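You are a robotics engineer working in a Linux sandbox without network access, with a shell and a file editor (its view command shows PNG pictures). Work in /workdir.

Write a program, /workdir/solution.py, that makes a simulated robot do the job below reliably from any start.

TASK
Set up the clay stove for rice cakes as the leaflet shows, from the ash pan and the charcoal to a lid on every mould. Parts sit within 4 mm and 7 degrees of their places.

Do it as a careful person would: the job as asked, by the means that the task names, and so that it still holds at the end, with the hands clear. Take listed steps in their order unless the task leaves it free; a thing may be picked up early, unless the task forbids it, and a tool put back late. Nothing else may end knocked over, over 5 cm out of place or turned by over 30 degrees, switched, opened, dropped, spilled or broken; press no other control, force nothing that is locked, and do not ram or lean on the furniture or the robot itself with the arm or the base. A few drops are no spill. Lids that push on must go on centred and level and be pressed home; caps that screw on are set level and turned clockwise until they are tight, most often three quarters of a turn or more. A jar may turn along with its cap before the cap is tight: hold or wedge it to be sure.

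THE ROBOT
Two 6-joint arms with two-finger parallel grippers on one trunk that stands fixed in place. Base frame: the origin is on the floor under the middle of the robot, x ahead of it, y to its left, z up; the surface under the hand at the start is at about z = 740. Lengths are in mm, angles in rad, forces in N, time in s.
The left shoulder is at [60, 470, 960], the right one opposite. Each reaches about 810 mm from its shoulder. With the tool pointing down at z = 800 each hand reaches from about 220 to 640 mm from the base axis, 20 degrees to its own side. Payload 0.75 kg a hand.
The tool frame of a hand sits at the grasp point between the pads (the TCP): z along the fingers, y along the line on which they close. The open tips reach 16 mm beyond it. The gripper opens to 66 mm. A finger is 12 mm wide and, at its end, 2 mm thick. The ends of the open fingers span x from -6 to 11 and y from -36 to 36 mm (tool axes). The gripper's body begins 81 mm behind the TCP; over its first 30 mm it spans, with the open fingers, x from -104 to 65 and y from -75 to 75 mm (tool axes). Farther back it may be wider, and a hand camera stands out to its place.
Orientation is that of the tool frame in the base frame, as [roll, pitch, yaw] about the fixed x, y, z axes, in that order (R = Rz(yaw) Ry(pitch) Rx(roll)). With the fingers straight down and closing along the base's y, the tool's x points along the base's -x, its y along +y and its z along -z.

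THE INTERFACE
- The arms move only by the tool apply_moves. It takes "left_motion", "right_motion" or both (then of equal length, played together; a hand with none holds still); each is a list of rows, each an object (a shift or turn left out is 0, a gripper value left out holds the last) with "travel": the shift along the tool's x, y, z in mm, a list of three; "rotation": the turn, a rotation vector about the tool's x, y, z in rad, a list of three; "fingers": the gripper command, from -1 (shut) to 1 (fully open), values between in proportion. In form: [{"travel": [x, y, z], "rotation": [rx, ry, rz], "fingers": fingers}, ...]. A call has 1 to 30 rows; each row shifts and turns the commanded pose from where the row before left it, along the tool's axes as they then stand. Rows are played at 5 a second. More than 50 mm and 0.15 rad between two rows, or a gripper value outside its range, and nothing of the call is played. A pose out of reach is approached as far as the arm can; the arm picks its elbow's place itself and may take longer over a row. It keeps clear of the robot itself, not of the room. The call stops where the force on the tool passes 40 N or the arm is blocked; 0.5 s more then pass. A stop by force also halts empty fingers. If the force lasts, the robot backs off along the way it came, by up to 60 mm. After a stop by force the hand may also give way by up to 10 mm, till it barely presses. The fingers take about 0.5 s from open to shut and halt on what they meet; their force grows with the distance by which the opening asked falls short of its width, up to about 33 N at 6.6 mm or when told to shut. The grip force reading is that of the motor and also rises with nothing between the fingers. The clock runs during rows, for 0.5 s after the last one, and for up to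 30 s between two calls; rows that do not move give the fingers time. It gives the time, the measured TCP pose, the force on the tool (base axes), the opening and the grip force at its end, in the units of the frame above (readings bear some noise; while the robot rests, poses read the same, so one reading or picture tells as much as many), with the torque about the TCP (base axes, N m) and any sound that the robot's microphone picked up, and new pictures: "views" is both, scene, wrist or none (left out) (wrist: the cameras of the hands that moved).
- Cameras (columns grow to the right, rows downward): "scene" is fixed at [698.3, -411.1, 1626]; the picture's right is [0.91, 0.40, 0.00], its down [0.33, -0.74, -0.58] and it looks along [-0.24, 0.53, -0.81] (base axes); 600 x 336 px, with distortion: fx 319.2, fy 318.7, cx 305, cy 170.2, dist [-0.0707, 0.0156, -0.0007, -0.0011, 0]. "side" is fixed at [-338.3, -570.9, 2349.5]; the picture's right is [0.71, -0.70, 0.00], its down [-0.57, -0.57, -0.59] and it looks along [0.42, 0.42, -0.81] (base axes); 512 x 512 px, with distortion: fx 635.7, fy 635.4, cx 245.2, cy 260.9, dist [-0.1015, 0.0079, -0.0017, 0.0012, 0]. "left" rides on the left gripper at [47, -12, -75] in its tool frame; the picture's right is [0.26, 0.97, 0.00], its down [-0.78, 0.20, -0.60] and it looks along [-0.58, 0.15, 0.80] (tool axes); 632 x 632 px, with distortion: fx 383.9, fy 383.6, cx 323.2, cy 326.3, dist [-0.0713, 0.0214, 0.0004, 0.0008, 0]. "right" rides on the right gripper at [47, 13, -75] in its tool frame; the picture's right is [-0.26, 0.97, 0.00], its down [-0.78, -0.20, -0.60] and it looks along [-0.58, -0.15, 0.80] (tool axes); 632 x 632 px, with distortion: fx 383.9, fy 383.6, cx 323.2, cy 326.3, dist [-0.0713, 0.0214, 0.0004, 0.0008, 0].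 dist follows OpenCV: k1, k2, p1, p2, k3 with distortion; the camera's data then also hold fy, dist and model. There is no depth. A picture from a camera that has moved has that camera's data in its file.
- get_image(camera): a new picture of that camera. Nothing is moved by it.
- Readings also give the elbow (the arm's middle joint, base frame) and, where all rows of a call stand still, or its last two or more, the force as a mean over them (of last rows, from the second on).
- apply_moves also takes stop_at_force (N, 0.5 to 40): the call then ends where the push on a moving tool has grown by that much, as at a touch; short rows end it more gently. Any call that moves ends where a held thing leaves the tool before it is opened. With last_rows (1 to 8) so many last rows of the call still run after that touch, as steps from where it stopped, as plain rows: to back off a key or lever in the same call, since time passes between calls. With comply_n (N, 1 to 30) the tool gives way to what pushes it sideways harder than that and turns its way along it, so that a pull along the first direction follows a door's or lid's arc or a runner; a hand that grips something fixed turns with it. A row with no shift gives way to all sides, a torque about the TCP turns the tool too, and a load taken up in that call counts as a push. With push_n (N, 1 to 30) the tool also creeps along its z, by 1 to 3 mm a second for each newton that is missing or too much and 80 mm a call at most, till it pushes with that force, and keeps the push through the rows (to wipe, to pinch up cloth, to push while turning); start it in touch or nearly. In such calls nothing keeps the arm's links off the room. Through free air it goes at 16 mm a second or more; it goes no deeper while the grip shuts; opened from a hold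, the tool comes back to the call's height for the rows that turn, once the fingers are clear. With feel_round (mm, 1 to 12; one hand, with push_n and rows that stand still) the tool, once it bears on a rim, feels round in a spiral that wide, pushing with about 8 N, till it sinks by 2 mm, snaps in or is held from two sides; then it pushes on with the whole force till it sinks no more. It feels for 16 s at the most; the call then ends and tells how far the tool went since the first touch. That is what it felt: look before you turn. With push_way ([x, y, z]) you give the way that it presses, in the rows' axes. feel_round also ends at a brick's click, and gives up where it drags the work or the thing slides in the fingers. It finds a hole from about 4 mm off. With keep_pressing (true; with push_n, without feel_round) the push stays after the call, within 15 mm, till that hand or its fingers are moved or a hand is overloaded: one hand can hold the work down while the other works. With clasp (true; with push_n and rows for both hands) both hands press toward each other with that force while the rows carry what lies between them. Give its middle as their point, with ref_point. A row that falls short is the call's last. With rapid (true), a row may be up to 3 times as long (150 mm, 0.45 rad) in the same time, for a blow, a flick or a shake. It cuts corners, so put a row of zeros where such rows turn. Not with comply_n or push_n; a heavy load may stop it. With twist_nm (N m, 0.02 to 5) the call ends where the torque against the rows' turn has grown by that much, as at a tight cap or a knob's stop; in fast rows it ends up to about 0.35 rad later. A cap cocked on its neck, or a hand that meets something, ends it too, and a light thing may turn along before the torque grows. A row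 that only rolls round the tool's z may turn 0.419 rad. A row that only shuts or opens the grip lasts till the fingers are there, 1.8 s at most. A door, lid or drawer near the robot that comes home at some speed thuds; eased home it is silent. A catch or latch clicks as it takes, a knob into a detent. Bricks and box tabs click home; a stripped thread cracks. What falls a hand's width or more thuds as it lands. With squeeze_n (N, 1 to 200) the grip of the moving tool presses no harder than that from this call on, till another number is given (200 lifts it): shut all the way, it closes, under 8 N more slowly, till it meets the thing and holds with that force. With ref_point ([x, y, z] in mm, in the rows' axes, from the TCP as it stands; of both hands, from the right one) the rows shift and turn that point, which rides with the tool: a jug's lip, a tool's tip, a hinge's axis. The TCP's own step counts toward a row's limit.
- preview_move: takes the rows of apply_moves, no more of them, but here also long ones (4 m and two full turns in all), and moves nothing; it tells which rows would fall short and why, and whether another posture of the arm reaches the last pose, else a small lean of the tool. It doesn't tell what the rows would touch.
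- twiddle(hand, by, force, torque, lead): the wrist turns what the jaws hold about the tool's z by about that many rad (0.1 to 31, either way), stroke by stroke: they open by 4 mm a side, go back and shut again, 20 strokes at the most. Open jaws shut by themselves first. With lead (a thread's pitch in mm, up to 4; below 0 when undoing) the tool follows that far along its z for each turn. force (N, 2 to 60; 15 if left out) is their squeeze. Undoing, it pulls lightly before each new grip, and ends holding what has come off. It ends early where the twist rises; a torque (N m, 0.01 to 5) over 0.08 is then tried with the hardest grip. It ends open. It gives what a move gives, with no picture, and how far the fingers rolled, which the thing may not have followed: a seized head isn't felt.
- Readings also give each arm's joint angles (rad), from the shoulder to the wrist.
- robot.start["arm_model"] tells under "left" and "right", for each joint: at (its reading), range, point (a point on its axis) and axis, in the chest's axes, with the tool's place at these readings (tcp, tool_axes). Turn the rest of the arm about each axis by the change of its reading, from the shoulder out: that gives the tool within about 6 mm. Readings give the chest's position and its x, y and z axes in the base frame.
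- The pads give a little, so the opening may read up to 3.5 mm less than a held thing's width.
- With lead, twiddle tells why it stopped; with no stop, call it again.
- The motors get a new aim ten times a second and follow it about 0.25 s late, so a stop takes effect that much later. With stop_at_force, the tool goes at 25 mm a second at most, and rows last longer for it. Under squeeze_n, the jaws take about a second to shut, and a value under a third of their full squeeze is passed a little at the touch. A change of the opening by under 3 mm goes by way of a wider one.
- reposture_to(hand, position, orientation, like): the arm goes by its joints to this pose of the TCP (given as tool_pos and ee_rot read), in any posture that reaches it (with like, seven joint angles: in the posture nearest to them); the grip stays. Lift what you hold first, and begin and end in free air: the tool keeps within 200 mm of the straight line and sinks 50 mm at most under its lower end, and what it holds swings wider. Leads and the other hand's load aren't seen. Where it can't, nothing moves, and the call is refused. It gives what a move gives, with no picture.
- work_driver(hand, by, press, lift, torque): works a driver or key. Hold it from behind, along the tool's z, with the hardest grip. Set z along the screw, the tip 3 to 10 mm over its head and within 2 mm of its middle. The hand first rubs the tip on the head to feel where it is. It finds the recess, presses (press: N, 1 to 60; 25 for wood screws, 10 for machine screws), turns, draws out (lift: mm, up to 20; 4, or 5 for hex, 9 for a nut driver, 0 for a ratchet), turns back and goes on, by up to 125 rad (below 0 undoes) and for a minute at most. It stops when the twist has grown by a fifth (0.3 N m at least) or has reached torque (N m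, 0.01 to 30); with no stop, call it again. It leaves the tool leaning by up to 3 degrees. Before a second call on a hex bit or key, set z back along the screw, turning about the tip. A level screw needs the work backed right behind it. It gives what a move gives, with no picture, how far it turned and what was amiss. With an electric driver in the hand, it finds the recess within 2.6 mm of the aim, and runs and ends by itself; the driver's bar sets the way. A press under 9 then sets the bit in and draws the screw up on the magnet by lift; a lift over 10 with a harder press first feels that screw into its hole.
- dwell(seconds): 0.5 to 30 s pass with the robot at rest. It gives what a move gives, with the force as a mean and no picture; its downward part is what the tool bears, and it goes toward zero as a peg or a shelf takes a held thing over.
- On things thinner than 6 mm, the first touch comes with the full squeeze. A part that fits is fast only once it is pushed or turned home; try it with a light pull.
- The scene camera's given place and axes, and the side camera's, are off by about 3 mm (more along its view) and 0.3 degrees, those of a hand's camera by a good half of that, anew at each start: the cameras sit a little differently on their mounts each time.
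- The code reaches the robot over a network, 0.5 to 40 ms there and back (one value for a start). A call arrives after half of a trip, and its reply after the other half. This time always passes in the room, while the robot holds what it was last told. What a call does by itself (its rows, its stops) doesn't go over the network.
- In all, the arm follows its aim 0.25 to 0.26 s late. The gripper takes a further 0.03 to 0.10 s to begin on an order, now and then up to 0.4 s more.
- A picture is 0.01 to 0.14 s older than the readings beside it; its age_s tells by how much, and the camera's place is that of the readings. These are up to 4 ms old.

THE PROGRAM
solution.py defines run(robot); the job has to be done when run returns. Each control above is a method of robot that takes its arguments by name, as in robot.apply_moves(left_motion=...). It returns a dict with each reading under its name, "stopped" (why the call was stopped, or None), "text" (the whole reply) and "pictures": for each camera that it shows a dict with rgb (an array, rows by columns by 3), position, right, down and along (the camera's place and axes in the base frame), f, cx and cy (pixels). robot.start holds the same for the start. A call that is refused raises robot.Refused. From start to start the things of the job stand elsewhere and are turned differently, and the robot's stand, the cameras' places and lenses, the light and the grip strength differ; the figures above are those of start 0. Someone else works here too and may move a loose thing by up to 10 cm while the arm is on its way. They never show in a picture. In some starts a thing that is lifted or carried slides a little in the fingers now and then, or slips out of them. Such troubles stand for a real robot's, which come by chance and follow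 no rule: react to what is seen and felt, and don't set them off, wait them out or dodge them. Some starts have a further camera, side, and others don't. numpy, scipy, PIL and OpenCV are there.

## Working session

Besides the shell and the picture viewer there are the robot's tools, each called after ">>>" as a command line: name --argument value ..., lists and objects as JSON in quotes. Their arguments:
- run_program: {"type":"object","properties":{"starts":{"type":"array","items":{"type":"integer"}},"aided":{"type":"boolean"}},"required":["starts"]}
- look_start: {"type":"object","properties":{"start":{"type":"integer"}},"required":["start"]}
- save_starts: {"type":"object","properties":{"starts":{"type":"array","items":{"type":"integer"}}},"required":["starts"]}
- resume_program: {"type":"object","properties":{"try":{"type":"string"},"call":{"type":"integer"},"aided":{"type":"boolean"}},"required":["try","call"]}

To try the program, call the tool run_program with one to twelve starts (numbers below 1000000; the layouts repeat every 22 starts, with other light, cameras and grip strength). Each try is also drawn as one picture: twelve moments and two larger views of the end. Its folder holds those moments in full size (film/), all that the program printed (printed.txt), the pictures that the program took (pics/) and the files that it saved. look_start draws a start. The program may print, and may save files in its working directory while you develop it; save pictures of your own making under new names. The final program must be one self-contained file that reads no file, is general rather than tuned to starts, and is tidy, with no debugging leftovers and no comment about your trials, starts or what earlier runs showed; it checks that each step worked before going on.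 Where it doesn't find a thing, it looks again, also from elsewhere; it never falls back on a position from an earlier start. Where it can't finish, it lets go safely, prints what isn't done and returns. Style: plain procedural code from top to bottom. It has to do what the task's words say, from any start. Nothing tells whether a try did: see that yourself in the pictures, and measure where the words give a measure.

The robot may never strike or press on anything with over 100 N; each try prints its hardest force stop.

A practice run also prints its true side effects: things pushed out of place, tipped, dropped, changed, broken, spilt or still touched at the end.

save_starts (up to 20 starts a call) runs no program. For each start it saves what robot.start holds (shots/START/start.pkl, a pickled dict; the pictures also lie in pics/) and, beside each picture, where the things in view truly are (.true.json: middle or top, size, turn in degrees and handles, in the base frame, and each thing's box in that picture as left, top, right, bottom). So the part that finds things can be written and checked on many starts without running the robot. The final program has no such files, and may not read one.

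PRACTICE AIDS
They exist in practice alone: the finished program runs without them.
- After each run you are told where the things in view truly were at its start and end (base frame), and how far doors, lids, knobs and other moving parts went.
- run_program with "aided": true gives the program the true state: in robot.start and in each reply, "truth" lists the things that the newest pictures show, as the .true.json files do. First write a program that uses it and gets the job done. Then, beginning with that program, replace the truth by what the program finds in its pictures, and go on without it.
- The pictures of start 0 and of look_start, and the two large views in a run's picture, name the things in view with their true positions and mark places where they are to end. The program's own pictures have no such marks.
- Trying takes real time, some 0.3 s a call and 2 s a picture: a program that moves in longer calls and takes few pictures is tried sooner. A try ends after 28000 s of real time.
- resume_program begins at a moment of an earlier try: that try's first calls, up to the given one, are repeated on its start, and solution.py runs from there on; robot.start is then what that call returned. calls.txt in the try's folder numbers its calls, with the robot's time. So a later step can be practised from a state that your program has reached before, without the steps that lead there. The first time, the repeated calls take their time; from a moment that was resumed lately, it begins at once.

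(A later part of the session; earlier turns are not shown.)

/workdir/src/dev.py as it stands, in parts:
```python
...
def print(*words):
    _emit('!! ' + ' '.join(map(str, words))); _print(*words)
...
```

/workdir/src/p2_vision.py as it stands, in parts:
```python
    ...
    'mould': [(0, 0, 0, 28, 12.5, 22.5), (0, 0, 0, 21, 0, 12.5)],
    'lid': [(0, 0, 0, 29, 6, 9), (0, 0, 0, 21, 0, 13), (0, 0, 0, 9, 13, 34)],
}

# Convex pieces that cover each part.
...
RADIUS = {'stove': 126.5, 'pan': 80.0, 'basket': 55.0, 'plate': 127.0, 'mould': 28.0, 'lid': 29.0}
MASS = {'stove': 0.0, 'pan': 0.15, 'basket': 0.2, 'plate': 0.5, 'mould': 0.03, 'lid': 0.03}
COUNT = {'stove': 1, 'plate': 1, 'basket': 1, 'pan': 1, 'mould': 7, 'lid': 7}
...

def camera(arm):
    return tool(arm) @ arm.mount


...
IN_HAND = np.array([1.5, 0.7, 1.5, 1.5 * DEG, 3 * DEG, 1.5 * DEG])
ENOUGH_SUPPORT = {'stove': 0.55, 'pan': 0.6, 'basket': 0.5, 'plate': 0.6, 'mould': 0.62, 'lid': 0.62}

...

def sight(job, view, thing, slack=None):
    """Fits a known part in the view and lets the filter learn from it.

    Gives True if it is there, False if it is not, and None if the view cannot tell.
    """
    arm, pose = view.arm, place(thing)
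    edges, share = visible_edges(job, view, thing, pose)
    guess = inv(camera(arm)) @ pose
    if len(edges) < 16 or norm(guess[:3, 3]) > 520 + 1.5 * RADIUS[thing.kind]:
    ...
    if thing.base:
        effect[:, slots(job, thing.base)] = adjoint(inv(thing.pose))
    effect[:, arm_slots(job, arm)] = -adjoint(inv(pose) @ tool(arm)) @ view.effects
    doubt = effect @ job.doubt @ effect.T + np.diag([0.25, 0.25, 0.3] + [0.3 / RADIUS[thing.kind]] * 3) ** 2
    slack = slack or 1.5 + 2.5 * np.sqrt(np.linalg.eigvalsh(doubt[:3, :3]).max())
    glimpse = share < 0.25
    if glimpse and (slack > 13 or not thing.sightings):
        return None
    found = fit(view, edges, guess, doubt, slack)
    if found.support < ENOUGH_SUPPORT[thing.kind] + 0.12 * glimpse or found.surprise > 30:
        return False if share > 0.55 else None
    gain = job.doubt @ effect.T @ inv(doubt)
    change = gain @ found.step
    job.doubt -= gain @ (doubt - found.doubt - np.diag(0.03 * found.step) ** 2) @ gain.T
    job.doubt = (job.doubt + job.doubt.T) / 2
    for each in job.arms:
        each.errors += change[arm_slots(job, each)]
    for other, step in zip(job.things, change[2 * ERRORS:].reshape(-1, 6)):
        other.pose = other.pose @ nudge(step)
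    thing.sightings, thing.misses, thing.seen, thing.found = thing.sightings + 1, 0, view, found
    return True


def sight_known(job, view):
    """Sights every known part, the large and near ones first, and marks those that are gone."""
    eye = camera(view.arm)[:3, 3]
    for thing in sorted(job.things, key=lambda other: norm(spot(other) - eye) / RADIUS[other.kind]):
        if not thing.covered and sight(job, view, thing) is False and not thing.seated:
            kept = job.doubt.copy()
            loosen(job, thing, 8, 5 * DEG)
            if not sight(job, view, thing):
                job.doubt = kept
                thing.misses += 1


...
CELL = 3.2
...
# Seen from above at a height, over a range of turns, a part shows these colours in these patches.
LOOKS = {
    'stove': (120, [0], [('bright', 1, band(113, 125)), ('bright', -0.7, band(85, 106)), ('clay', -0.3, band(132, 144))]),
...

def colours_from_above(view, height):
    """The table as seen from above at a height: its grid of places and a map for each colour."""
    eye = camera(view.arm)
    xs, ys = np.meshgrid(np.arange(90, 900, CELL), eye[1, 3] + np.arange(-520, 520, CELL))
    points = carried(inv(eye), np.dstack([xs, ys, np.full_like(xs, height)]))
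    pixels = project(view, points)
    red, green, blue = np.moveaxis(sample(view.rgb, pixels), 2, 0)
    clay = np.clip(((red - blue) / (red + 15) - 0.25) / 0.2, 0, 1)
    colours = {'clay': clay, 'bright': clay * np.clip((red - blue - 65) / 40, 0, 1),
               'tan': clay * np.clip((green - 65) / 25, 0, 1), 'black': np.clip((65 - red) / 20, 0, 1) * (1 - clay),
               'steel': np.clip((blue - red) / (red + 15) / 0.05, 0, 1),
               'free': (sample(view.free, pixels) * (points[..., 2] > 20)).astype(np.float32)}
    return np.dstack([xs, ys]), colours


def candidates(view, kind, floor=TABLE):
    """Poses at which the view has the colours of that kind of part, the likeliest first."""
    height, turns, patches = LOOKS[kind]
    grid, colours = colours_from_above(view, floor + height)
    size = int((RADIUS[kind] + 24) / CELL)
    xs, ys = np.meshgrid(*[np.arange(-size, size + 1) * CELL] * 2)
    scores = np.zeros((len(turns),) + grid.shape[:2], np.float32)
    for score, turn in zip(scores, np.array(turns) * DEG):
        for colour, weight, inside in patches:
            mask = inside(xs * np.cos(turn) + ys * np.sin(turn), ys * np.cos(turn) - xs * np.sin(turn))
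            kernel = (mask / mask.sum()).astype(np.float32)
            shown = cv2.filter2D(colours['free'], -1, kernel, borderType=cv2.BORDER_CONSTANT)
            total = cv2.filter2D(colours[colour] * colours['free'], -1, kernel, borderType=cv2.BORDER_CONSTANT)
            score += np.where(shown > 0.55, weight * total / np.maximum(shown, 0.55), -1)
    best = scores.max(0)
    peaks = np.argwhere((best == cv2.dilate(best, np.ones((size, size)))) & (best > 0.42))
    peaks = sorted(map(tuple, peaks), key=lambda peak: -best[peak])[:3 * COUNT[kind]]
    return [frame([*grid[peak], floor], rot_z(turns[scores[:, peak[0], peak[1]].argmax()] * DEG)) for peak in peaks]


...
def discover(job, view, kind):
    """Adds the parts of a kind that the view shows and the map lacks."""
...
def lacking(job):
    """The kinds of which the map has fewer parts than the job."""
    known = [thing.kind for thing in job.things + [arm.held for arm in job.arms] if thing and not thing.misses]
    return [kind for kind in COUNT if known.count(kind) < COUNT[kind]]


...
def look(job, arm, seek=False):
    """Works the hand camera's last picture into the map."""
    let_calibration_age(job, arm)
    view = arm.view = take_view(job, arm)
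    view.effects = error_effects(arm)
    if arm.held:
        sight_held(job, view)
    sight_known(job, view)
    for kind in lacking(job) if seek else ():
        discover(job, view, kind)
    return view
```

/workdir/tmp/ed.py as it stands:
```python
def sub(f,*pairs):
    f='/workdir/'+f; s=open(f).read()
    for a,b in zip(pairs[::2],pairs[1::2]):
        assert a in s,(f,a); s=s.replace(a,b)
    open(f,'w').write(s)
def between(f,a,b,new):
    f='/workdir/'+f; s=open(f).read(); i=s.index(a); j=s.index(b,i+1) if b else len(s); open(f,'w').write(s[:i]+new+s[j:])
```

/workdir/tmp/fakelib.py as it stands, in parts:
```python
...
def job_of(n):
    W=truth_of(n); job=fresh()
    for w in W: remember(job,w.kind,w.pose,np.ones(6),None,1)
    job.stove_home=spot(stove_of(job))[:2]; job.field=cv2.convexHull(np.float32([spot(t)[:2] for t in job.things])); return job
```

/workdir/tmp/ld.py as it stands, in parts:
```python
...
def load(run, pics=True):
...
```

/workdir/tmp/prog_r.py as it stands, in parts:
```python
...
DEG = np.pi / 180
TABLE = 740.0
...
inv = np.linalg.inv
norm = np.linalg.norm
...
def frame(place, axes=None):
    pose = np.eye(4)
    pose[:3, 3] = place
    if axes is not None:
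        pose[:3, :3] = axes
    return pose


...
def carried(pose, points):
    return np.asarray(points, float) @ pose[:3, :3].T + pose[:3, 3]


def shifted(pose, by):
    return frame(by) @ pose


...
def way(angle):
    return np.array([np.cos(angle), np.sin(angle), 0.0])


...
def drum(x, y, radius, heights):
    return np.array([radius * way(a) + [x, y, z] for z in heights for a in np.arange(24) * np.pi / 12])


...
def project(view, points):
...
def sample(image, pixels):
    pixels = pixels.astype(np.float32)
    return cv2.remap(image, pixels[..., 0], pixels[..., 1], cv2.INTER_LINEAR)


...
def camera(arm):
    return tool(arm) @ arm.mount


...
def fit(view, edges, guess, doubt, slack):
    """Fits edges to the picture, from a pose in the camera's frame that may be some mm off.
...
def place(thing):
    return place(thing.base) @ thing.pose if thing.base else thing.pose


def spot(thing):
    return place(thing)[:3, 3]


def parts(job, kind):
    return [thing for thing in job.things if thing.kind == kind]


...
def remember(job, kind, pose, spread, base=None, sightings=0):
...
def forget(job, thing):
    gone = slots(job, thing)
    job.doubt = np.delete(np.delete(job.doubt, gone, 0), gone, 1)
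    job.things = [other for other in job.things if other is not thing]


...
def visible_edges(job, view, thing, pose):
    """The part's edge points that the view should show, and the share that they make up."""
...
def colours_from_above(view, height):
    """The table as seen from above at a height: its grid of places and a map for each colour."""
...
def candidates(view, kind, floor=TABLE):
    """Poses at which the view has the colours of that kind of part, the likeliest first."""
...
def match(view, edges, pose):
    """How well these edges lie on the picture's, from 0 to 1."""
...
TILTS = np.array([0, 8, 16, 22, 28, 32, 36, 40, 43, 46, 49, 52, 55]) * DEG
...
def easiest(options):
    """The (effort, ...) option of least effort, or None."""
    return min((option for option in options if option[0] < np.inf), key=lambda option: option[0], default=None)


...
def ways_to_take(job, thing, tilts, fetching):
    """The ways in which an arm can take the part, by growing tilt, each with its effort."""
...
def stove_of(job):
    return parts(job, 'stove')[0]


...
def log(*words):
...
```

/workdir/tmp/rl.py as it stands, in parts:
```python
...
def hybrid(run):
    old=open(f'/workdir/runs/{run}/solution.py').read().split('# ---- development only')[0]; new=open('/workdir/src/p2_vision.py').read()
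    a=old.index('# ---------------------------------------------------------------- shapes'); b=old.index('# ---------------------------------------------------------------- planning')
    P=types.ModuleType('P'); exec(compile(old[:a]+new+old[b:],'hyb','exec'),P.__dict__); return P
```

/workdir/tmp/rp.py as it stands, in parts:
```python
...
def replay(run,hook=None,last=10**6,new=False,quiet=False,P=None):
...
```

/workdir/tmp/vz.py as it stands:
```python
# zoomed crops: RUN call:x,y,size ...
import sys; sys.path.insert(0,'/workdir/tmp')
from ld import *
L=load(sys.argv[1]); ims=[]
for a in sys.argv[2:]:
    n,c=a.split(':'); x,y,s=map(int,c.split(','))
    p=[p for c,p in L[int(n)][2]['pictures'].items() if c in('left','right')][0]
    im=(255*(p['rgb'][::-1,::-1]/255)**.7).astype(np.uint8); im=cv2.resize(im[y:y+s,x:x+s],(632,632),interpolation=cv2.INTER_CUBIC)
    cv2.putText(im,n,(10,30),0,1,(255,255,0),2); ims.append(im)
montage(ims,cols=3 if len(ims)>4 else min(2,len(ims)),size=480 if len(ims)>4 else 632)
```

```bash
cd /workdir; cat tmp/fakelib.py | cut -c1-260; cat tmp/off.py | cut -c1-200 | head -40
```

```text
# kinematic dry run with true state instead of pictures
import sys; sys.path.insert(0,'/workdir/tmp')
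from off import *
import off, traceback
G=off.__dict__
def truth_of(s):
    T={}
    for f in glob.glob(f'/workdir/shots/{s}/pics/*.true.json')+glob.glob(f'/workdir/shots/{s}/*.true.json'):
        d=json.load(open(f)); d=d if isinstance(d,list) else d.get('things',d)
        for t in d: T[(t['name'],tuple(t['centre']))]=t
    W=[Record(kind=KIND[t['name']],pose=frame([*t['centre'][:2],TABLE],rot_z(t['yaw']*DEG)),base=None,by=None) for t in T.values() if t['name'] in KIND]
    rng=np.random.default_rng(s)
    for k in ('mould','lid'):
        while sum(w.kind==k for w in W)<7:
            st=[w for w in W if w.kind=='stove'][0].pose[:3,3]; p=np.array([rng.uniform(250,450),st[1]-rng.uniform(100,500),TABLE])
            if all(norm(w.pose[:3,3]-p)>RADIUS[w.kind]+50 for w in W): W.append(Record(kind=k,pose=frame(p),base=None,by=None))
    return W
class Fake:
    class Refused(Exception): pass
    def __init__(s,n):
        s.start=pickle.load(open(f'/workdir/shots/{n}/start.pkl','rb')); s.W=truth_of(n); s.arms={k:new_arm(k) for k in('left','right')}; job=Record(arms=list(s.arms.values())); note(job,s.start)
        s.T={k:read_pose(job,a) for k,a in s.arms.items()}; s.open={k:66. for k in s.T}; s.clock=0; s.calls=0; s.pics=0; s.trail=[]; s.cpu=time.process_time()
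    def reply(s):
        r=dict(stopped=None,text='',clock=s.clock,pictures={}); s.calls+=1
        for k,a in s.arms.items():
            q=ideal_joints(a,s.T[k]); r[k+'_joint angles']=np.insert(q*JOINT_SIGNS[k],2,0); r[k+'_opening']=s.open[k]; r[k+'_tool_pos']=s.T[k][:3,3]; r[k+'_ee_rot']=Rotation.from_matrix(s.T[k][:3,:3]).as_euler('xyz'); r[k+'_force']=np.zeros(3)
        return r
    def reposture_to(s,hand,position,orientation,like): s.T[hand]=frame(position,Rotation.from_euler('xyz',orientation).as_matrix()); s.clock+=.8; return s.reply()
    def apply_moves(s,views='none',**kw):
        s.clock+=.5; s.pics+=views=='wrist'
        for k,a in s.arms.items():
            for w in kw.get(k+'_motion',[]):
                s.T[k]=s.T[k]@nudge(np.r_[w.get('travel',[0,0,0]),w.get('rotation',[0,0,0])]); s.clock+=.2; s.trail.append((k,s.T[k]))
                q=ideal_joints(a,s.T[k])
                if joint_room(q)<-.03: s.limits.append(f'LIMIT {k} {np.round(q,2)}')
                for t in s.W:
                    if t.by==k: t.pose=s.T[k]@t.grasp
                if 'fingers' in w:
                    s.open[k]=33*(w['fingers']+1); s.clock+=.4*(len(w)==1); pad=carried(s.T[k],PAD)
                    for t in s.W:
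                        if t.by==k:
                            t.by=None
                            if t.kind=='stove': t.pose=frame([*t.pose[:2,3],TABLE],upright(t.pose)[:3,:3])
                        elif s.open[k]<1:
                            p=carried(inv(t.pose),pad)
                            if (abs(norm(p[:2])-120)<4 and abs(p[2]-118)<4) if t.kind=='stove' else min(norm(p-h[0]) for h in HANDLING[t.kind].holds)<5:
                                if t.kind in('mould','lid','basket'): t.pose=frame(t.pose[:3,3],rot_z(bearing(s.T[k][:3,1])-np.pi/2))
                                t.by=k; t.grasp=inv(s.T[k])@t.pose; s.open[k]=13 if t.kind=='stove' else min(HANDLING[t.kind].holds,key=lambda h:norm(p-h[0]))[2]
        return s.reply()
def fake_look(job,arm,seek=False):
    seek=True
    view=arm.view=Record(arm=arm); W=job.robot.W; C=inv(camera(arm))
    for w in W:
        if w.by: continue
        p=carried(C,w.pose[:3,3]+[0,0,100*(w.kind=='stove')]); vis=p[2]>0 and norm(p)<560 and np.abs(p[:2]/p[2]).max()<.8+RADIUS[w.kind]/p[2]*.5
        if not vis: continue
        c=[t for t in parts(job,w.kind) if norm(spot(t)-w.pose[:3,3])<25]
        if not c and not seek: continue
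        t=c[0] if c else remember(job,w.kind,w.pose,np.ones(6))
        t.pose=inv(place(t.base))@w.pose if t.base else w.pose.copy(); t.seen=view; t.sightings+=1; t.misses=0; t.found=Record(support=1,surprise=0)
    if arm.held: arm.held.seen=view; arm.held.found=Record(support=1); arm.grasp=[w for w in W if w.by==arm.name][0].grasp.copy()
    return view
real_view=take_view
G['look']=fake_look; G['match']=lambda view,edges,pose:0.9*(pose[:3,1]@(inv(camera(view.arm))@[w for w in R.W if w.kind=='stove'][0].pose)[:3,1]>0); G['in_sight']=lambda v,e,p:np.ones(len(e),bool)
G['LAG_GUESS'][:]=0; G['DRAG_LAG']=0; G['learn_lag']=lambda *a:None
quiet='-v' not in sys.argv
LINES=[]
if quiet: G['_emit']=LINES.append

def job_of(n):
    W=truth_of(n); job=fresh()
    for w in W: remember(job,w.kind,w.pose,np.ones(6),None,1)
    job.stove_home=spot(stove_of(job))[:2]; job.field=cv2.convexHull(np.float32([spot(t)[:2] for t in job.things])); return job
import sys, time; sys.path.insert(0,'/workdir/tmp')
from ld import *
import glob, json
src=''.join(open(f).read() for f in sorted(glob.glob('/workdir/src/p[0-9]*.py'))+['/workdir/src/devlog.py'])
(os.path.exists("/workdir/tmp/prog.py") and open("/workdir/tmp/prog.py").read()==src) or open("/workdir/tmp/prog.py","w").write(src); exec(compile(src,"/workdir/tmp/prog.py","exec"))
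np.set_printoptions(precision=2,suppress=True,linewidth=190)
KIND={'clay stove':'stove','ash pan':'pan','charcoal basket':'basket','mould plate':'plate','clay mould':'mould','mould lid':'lid'}
def fresh():
    return Record(arms=[new_arm('left'),new_arm('right')],things=[],doubt=np.diag(np.tile(ERROR_SPREAD,2)**2))
def draw(job,view,extra=()):
    im=np.clip(view.rgb,0,255); im=(255*(im/255)**.8); im[view.free==0]=im[view.free==0]*.6+[0,0,70]; im=cv2.resize(im.astype(np.uint8),None,fx=2,fy=2,interpolation=cv2.INTER_CUBIC)
    def pts(px,cols):
        for p,c in zip(px,cols): cv2.circle(im,(int((p[0]*2+.5)*16),int((p[1]*2+.5)*16)),22,c,-1,cv2.LINE_AA,4)
    for t in job.things:
        if t.seen is view: pts(project(view,carried(t.found.pose,t.found.edges[:,:3])),[(0,255,0) if o else (255,0,255) for o in t.found.on_edge])
        else:
            e,_=visible_edges(job,view,t,place(t))
            if len(e): pts(project(view,carried(inv(camera(view.arm))@place(t),e[:,:3])),[(0,200,255)]*len(e))
    for f in extra: pts(project(view,carried(f.pose,f.edges[:,:3])),[(255,255,0) if o else (255,0,0) for o in f.on_edge])
    return im[::-1,::-1].copy()
def compare(job,truth):
    out=[]
    for t in job.things:
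        c=[u for u in truth if KIND.get(u['name'])==t.kind]; p=spot(t)
        u=min(c,key=lambda u:norm(u['centre'][:2]-p[:2])) if c else None
        out.append(f"{t.kind}{np.round(p[:2]).astype(int)}"+(f"e{np.round(p[:2]-u['centre'][:2]).astype(int)}" if u else '')+(f" yaw{wrap(bearing(t.pose[:3,0])-u['yaw']*DEG,np.pi)/DEG:.1f}" if t.kind 
    return '; '.join(out)
```

```bash
cd /workdir; cat > tmp/t54.py <<'E'
import sys; sys.path.insert(0,'/workdir/tmp')
from fakelib import *
for n in range(22):
    job=job_of(n); st=stove_of(job); p0=st.pose.copy()
    for t in parts(job,'mould')+parts(job,'lid'):
        if 235<spot(t)[0]<600: continue
        alone=Record(arms=job.arms,things=[st,t])
        w=easiest(ways_to_take(alone,t,TILTS,True))
        if w and w[0]<75: continue
        print(n,t.kind,np.round(spot(t)[:2]),'stove',p0[:2,3],[int(norm((spot(t)-a.shoulder)[:2])) for a in job.arms],w and (round(w[0]),w[1].arm.name,round(w[1].tilt/DEG)))
        if not w:
            res=[]
            for d in (20,35,50,70):
                row=[]
                for a in (45,90,135,180,225,270):
                    st.pose=shifted(p0,d*way(a*DEG)); w=easiest(ways_to_take(alone,t,TILTS[6:],True)); row.append(f'{a}:{round(w[0])}' if w else '-')
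                print('    ',d,row)
            st.pose=p0
E
time python tmp/t54.py
```

```text
1 mould [ 716. -219.] stove [467.  16.] [951, 702] (82, 'right', 43)
2 lid [643.  17.] stove [492. 214.] [738, 759] None
     20 ['-', '90:102', '135:102', '-', '-', '-']
     35 ['-', '90:97', '135:97', '180:102', '-', '-']
     50 ['-', '90:89', '135:83', '180:97', '-', '-']
     70 ['45:97', '90:83', '135:83', '180:85', '-', '-']
5 lid [715. 259.] stove [537. 385.] [688, 980] None
     20 ['-', '90:135', '135:128', '-', '-', '-']
     35 ['-', '90:112', '135:84', '180:100', '-', '-']
     50 ['45:142', '90:82', '135:74', '180:80', '-', '-']
     70 ['45:123', '90:73', '135:73', '180:73', '225:137', '-']
7 lid [667.  55.] stove [499. 285.] [735, 802] (87, 'left', 49)
8 lid [658. 243.] stove [467. 349.] [639, 930] (82, 'left', 16)
9 lid [668. -50.] stove [490. 314.] [800, 738] (84, 'right', 49)
10 mould [709. 188.] stove [492. 320.] [707, 924] (100, 'left', 40)
12 mould [702. 239.] stove [476. 307.] [682, 956] (101, 'left', 28)
14 mould [676. 238.] stove [455. 295.] [658, 938] (97, 'left', 22)
15 mould [667.  79.] stove [487. 246.] [722, 818] None
     20 ['-', '90:106', '135:84', '180:106', '-', '-']
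     35 ['-', '90:84', '135:84', '180:84', '-', '-']
     50 ['-', '90:82', '135:75', '180:79', '-', '-']
     70 ['45:88', '90:75', '135:75', '180:75', '-', '-']
17 lid [729. 241.] stove [481. 348.] [707, 976] (89, 'left', 43)
20 lid [674.  77.] stove [474. 229.] [729, 822] None
     20 ['-', '90:101', '135:85', '180:85', '-', '-']
     35 ['-', '90:85', '135:85', '180:85', '-', '-']
     50 ['-', '90:85', '135:78', '180:81', '-', '-']
     70 ['-', '90:78', '135:78', '180:78', '225:85', '-']
real	0m14.009s
user	0m14.108s
sys	0m0.052s
```

```bash
cd /workdir; cat > tmp/t55.py <<'E'
import sys; sys.path.insert(0,'/workdir/tmp')
from rp import *
def hook(P,i,job,v):
    if i in (8,11):
        grid,c=P.colours_from_above(v,750)
        for name,xy in (('edge',(192,-124)),('ok',tuple(P.spot([t for t in job.things if t.kind=='lid'][1])[:2]))):
            d=np.linalg.norm(grid-xy,axis=2)
            pts=P.carried(P.inv(P.camera(v.arm)),np.c_[grid[d<22],np.full((d<22).sum(),750)]); rgb=P.sample(v.rgb,P.project(v,pts)[None])[0]
            print(i,name,{k:(round(float(c[k][d<25].mean()),2),round(float(c[k][(d>34)&(d<41)].mean()),2)) for k in('tan','clay','free')},np.percentile(rgb,[10,50,90],axis=0).round().tolist())
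        for t in job.things:
            if t.kind=='mould' and t.seen is v:
                pts=P.carried(P.inv(P.camera(v.arm))@P.place(t),np.vstack([P.drum(0,0,r,[19]) for r in (5,12,18)])); print('   mould',np.percentile(P.sample(v.rgb,P.project(v,pts)[None])[0],[10,50,90],axis=0).round().tolist()); break
        print([np.round(p[:2,3]).tolist() for p in P.candidates(v,'lid')])
        for p in P.candidates(v,'lid'):
            if p[0,3]<230:
                t=P.remember(job,'lid',p,P.ON_TABLE*[150,150,1,1,1,.2]); e,sh=P.visible_edges(job,v,t,p)
                f=P.fit(v,e,P.inv(P.camera(v.arm))@p,np.diag([15,15,3,.02,.02,.02])**2,7); print(len(e),sh,f.support,f.on_edge.astype(int)); P.forget(job,t)
replay('015_start4',hook,11,quiet=True)
E
python tmp/t55.py; python tmp/vz.py 015_start4 8:60,420,140 11:290,490,140
```

```text
8 edge {'tan': (0.27, 0.0), 'clay': (1.0, 0.13), 'free': (1.0, 1.0)} [[81.0, 48.0, 8.0], [107.0, 65.0, 21.0], [129.0, 82.0, 33.0]]
8 ok {'tan': (0.93, 0.0), 'clay': (1.0, 0.0), 'free': (1.0, 1.0)} [[126.0, 80.0, 32.0], [155.0, 103.0, 53.0], [169.0, 113.0, 64.0]]
   mould [[31.0, 12.0, 0.0], [47.0, 23.0, 5.0], [56.0, 29.0, 11.0]]
[[618.0, -117.0], [320.0, -27.0], [324.0, -27.0], [324.0, -24.0], [356.0, -197.0], [432.0, -21.0], [279.0, 235.0], [538.0, -24.0]]
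11 edge {'tan': (0.19, 0.0), 'clay': (0.99, 0.23), 'free': (1.0, 0.95)} [[72.0, 41.0, 5.0], [98.0, 59.0, 14.0], [127.0, 79.0, 28.0]]
11 ok {'tan': (0.99, 0.0), 'clay': (1.0, 0.0), 'free': (1.0, 1.0)} [[144.0, 92.0, 39.0], [163.0, 107.0, 55.0], [176.0, 119.0, 67.0]]
   mould [[41.0, 17.0, 2.0], [52.0, 26.0, 8.0], [64.0, 32.0, 10.0]]
[[624.0, -116.0], [324.0, -29.0], [324.0, -26.0], [327.0, -26.0], [359.0, -202.0], [356.0, -199.0], [359.0, -199.0], [432.0, -20.0], [535.0, -17.0]]
```

View /workdir/tmp/m.png

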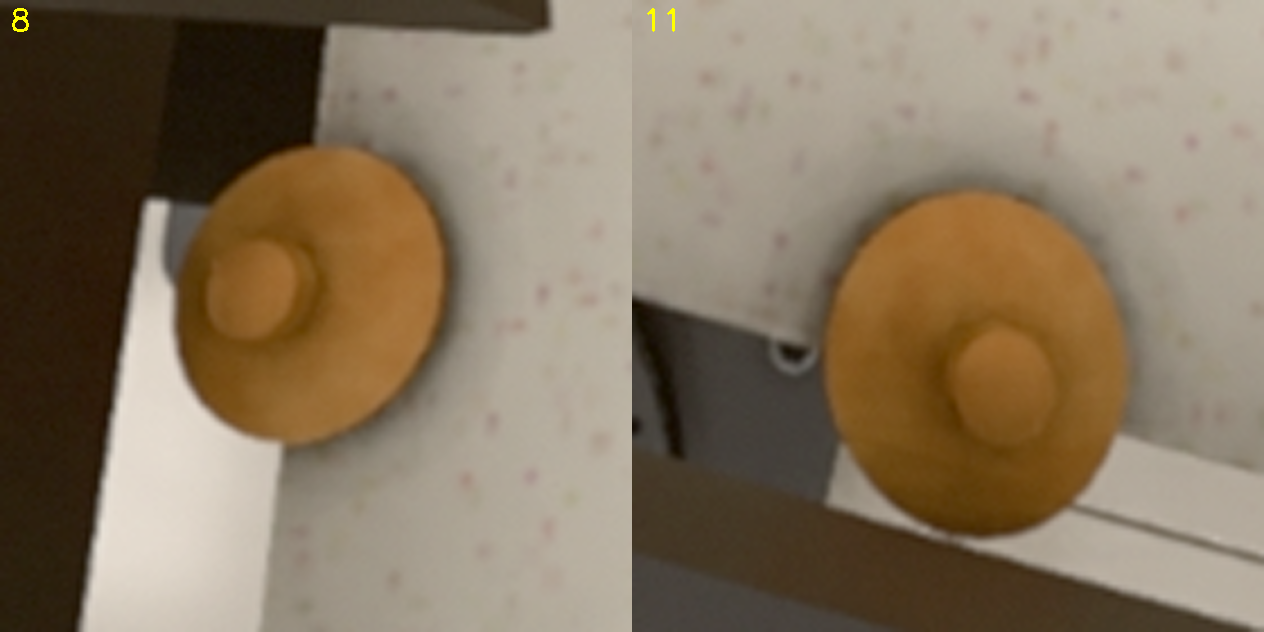

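```bash
cd /workdir; python - <<'E'
import sys,re,collections,glob,pickle
C=collections.Counter()
for f in glob.glob('runs/*/log.pkl'):
    try: L=pickle.load(open(f,'rb'))
    except Exception as e: continue
    for n,kw,r in L:
        if 'text' not in r: continue
        for l in r['text'].split('\n'):
            if not re.match(r'(clock|left_|right_|chest|truth)',l): C[(re.sub(r'-?[\d.]+','#',l)[:230], bool(r.get('stopped')))]+=1
for k,v in C.most_common(22): print(v,k)
E
```

```text
Traceback (most recent call last):
  File "<stdin>", line 6, in <module>
ValueError: too many values to unpack (expected 3)
```

```bash
cd /workdir; python - <<'E'
import sys,re,collections,glob,pickle
C=collections.Counter()
for f in glob.glob('runs/*/log.pkl'):
    try: L=pickle.load(open(f,'rb'))
    except Exception as e: continue
    for e in L:
        r=e[-1] if isinstance(e,tuple) else e
        if not isinstance(r,dict) or 'text' not in r: continue
        for l in r['text'].split('\n'):
            if not re.match(r'(clock|left_|right_|chest|truth)',l): C[(re.sub(r'-?[\d.]+','#',l)[:260], bool(r.get('stopped')))]+=1
for k,v in C.most_common(22): print(v,k)
E
grep -rh "body" runs/*/printed.txt | cut -c1-300 | sort | uniq | head -5
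```

```text
1862 ("left joints allow a turn about the tool's z of: [#, #]", False)
522 ("right joints allow a turn about the tool's z of: [#, #]", False)
7 ("right hand out of reach, approached as far as the arm can: row # (row #: the arm can't take that pose from this posture; short by # mm and # rad)", False)
4 ("left joints allow a turn about the tool's z of: [#, #]", True)
3 ('stops so far: #, the hardest at # N', True)
2 ('taken', False)
2 ('stopped in row # (left hand): the force on the tool passed its limit at # N (the readings are from after the stop); the commanded pose is now the measured one', True)
1 ('stopped in row # (left hand): the arm was blocked; the commanded pose is now the measured one', True)
1 ('stops so far: #, the hardest at # N', False)
1 ('stopped in row # (left hand): the held thing left the tool; the commanded pose is now the measured one', True)
1 ('right hand out of reach, approached as far as the arm can: row # (row #: the arm is stretched; short by # mm and # rad)', False)
30 -45 22 759 left hand would fall short: row 14, 15, 16, 17, 18, 19, 20, 21, 22, 23, 24, 25, 26, 27, 28, 29, 30 (row 14: the arm would meet the robot's body; short by 5.0 mm and 0.0 rad; no clear posture reaches t
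30 -45 28 759 left hand would fall short: row 12, 13, 14, 15, 16, 17, 18, 19, 20, 21, 22, 23, 24, 25, 26, 27, 28, 29, 30 (row 12: the arm would meet the robot's body; short by 5.0 mm and 0.0 rad; no clear posture r
30 0 0 751.5 left hand would fall short: row 21, 22, 23, 24, 25, 26, 27, 28, 29, 30 (row 21: the arm would meet the robot's body; short by 4.0 mm and 0.0 rad; no clear posture reaches the last pose from here; it d
30 90 0 720 left hand would fall short: row 16, 17, 18, 19, 20, 21, 22, 23, 24, 25, 26, 27, 28, 29, 30 (row 16: the arm would meet the robot's body; short by 7.0 mm and 0.0 rad; no clear posture reaches the last 
30 90 0 740 left hand would fall short: row 16, 17, 18, 19, 20, 21, 22, 23, 24, 25, 26, 27, 28, 29, 30 (row 16: the arm would meet the robot's body; short by 7.0 mm and 0.0 rad; no clear posture reaches the last 
```

```bash
cd /workdir; cp -r src tmp/src_015; cat > tmp/e1.py <<'E'
from ed import *
sub('src/p2_vision.py',
"'plate': 0.5, 'mould'", "'plate': 0.6, 'mould'",
'''    found = fit(view, edges, guess, doubt, slack)
    if found.support < ENOUGH_SUPPORT[thing.kind] + 0.12 * glimpse or found.surprise > 30:
''','''    found = fit(view, edges, guess, doubt, slack)
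    if found.support < ENOUGH_SUPPORT[thing.kind] + 0.12 * glimpse or found.surprise > 30 or mistaken(view, thing.kind, found.pose):
''',
'''def sight(job, view, thing, slack=None):''','''def mistaken(view, kind, pose):
    """Whether what fits as a lid has a mould's dark hollow in place of a pale dome."""
    colours = colours_at(view, carried(pose, drum(0, 0, 14, [14]))[None])
    return kind == 'lid' and ((colours['tan'] - 0.5) * colours['free']).sum() < 0


def sight(job, view, thing, slack=None):''',
'''    thing.sightings, thing.misses, thing.seen, thing.found = thing.sightings + 1, 0, view, found
''','''    thing.sightings, thing.misses, thing.seen, thing.found = thing.sightings + 1, 0, view, found
    if thing.seated:
        thing.base.misses = 0
''',
'''        if not thing.covered and sight(job, view, thing) is False and not thing.seated:
''','''        if not thing.covered and sight(job, view, thing) is False and not thing.seated:
''',
'''    for kind in lacking(job) if seek else ():
        discover(job, view, kind)
''','''    for kind in lacking(job):
        if seek or any(thing.misses for thing in parts(job, kind)):
            discover(job, view, kind)
''',
'''def camera(arm):''','''def colours_at(view, points):
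    """How much of each colour the picture has at a grid of points in the camera's frame."""
    pixels = project(view, points)
    red, green, blue = np.moveaxis(sample(view.rgb, pixels), 2, 0)
    clay = np.clip(((red - blue) / (red + 15) - 0.25) / 0.2, 0, 1)
    return {'clay': clay, 'bright': clay * np.clip((red - blue - 65) / 40, 0, 1),
            'tan': clay * np.clip((green - 42) / 20, 0, 1), 'black': np.clip((65 - red) / 20, 0, 1) * (1 - clay),
            'steel': np.clip((blue - red) / (red + 15) / 0.05, 0, 1),
            'free': (sample(view.free, pixels) * (points[..., 2] > 20)).astype(np.float32)}


def camera(arm):''',
'''    grid, colours = colours_from_above(view, floor + height)
''','''    eye = camera(view.arm)
    grid = np.dstack(np.meshgrid(np.arange(90, 900, CELL), eye[1, 3] + np.arange(-520, 520, CELL), [TABLE + height]))
    colours = colours_at(view, carried(inv(eye), grid))
''',
"def candidates(view, kind, floor=TABLE):","def candidates(view, kind):",
'"""Poses at which the view has the colours of that kind of part, the likeliest first."""','"""Poses on the table at which the view has the colours of that kind of part, the likeliest first."""',
"frame([*grid[peak], floor]","frame([*grid[peak][:2], TABLE]",
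"LOOKS = {","LOOKS = {",
"""    'lid': [(0, 0, 0, 29, 6, 9), (0, 0, 0, 21, 0, 13), (0, 0, 0, 9, 13, 34)],
""","""    'lid': [(0, 0, 0, 29, 6, 9), (0, 0, 0, 21, 0, 13), (0, 0, 0, 9, 13, 34)],
    'all lids': [(0, 0, 0, 96, 118, 140), (0, 0, 0, 76, 140, 161)],
""")
between('src/p2_vision.py','def colours_from_above','def candidates','')
E
cd tmp && python e1.py; cd ..; cat > tmp/t56.py <<'E'
# lid/mould colour statistics over runs
import sys; sys.path.insert(0,'/workdir/tmp')
from rp import *
for run in sys.argv[1:]:
    G={'lid':[],'mould':[],'lid*':[],'mould*':[]}
    def hook(P,i,job,v):
        for t in job.things:
            if t.seen is v and t.kind in G:
                pts=P.carried(t.found.pose,P.drum(0,0,14,[14 if t.kind=='lid' else 22])); px=P.project(v,pts)[None]; f=P.sample(v.free,px)[0]>0
                if f.sum()>3: G[t.kind+'*'*bool(t.base)].append((np.median(P.sample(v.rgb,px)[0][f,1]),i))
    replay(run,hook,quiet=True)
    for k,g in G.items():
        if g: g=np.array(sorted(g)); print(run,k,len(g),np.round(np.percentile(g[:,0],[0,1,5,50,95,99,100])),g[:3,1],g[-3:,1])
E
OMP_NUM_THREADS=1 python tmp/t56.py 015_start3 > tmp/a.txt 2>&1 & OMP_NUM_THREADS=1 python tmp/t56.py 015_start5 015_start4 2>&1 | grep ^015; wait; cat tmp/a.txt
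```

```text
015_start5 lid 25 [ 88.  88.  89.  99. 111. 114. 115.] [ 5. 18.  8.] [ 9.  9. 11.]
015_start5 mould 31 [17. 17. 19. 23. 26. 28. 28.] [ 6. 14.  5.] [11. 11. 11.]
015_start4 lid 369 [ 71.  76.  82. 101. 124. 143. 167.] [298. 299. 356.] [438. 408. 324.]
015_start4 mould 340 [14. 14. 16. 23. 32. 46. 52.] [159. 189.   8.] [438. 408. 408.]
015_start4 lid* 45 [ 19.  19.  20.  93. 111. 113. 114.] [660. 670. 615.] [636. 593. 599.]
015_start4 mould* 102 [ 15.  16.  17.  22.  42.  69. 108.] [503. 513. 537.] [582. 554. 570.]
015_start3 lid 101 [ 74.  75.  79.  97. 114. 133. 135.] [234. 311.  37.] [140. 238. 140.]
015_start3 mould 40 [16. 16. 16. 21. 31. 38. 42.] [8. 6. 4.] [140. 136. 140.]
015_start3 lid* 56 [ 75.  75.  78.  97. 106. 119. 132.] [345. 317. 346.] [288. 300. 338.]
015_start3 mould* 96 [ 11.  18.  19.  23.  44.  65. 113.] [293. 233. 262.] [292. 338. 300.]
```

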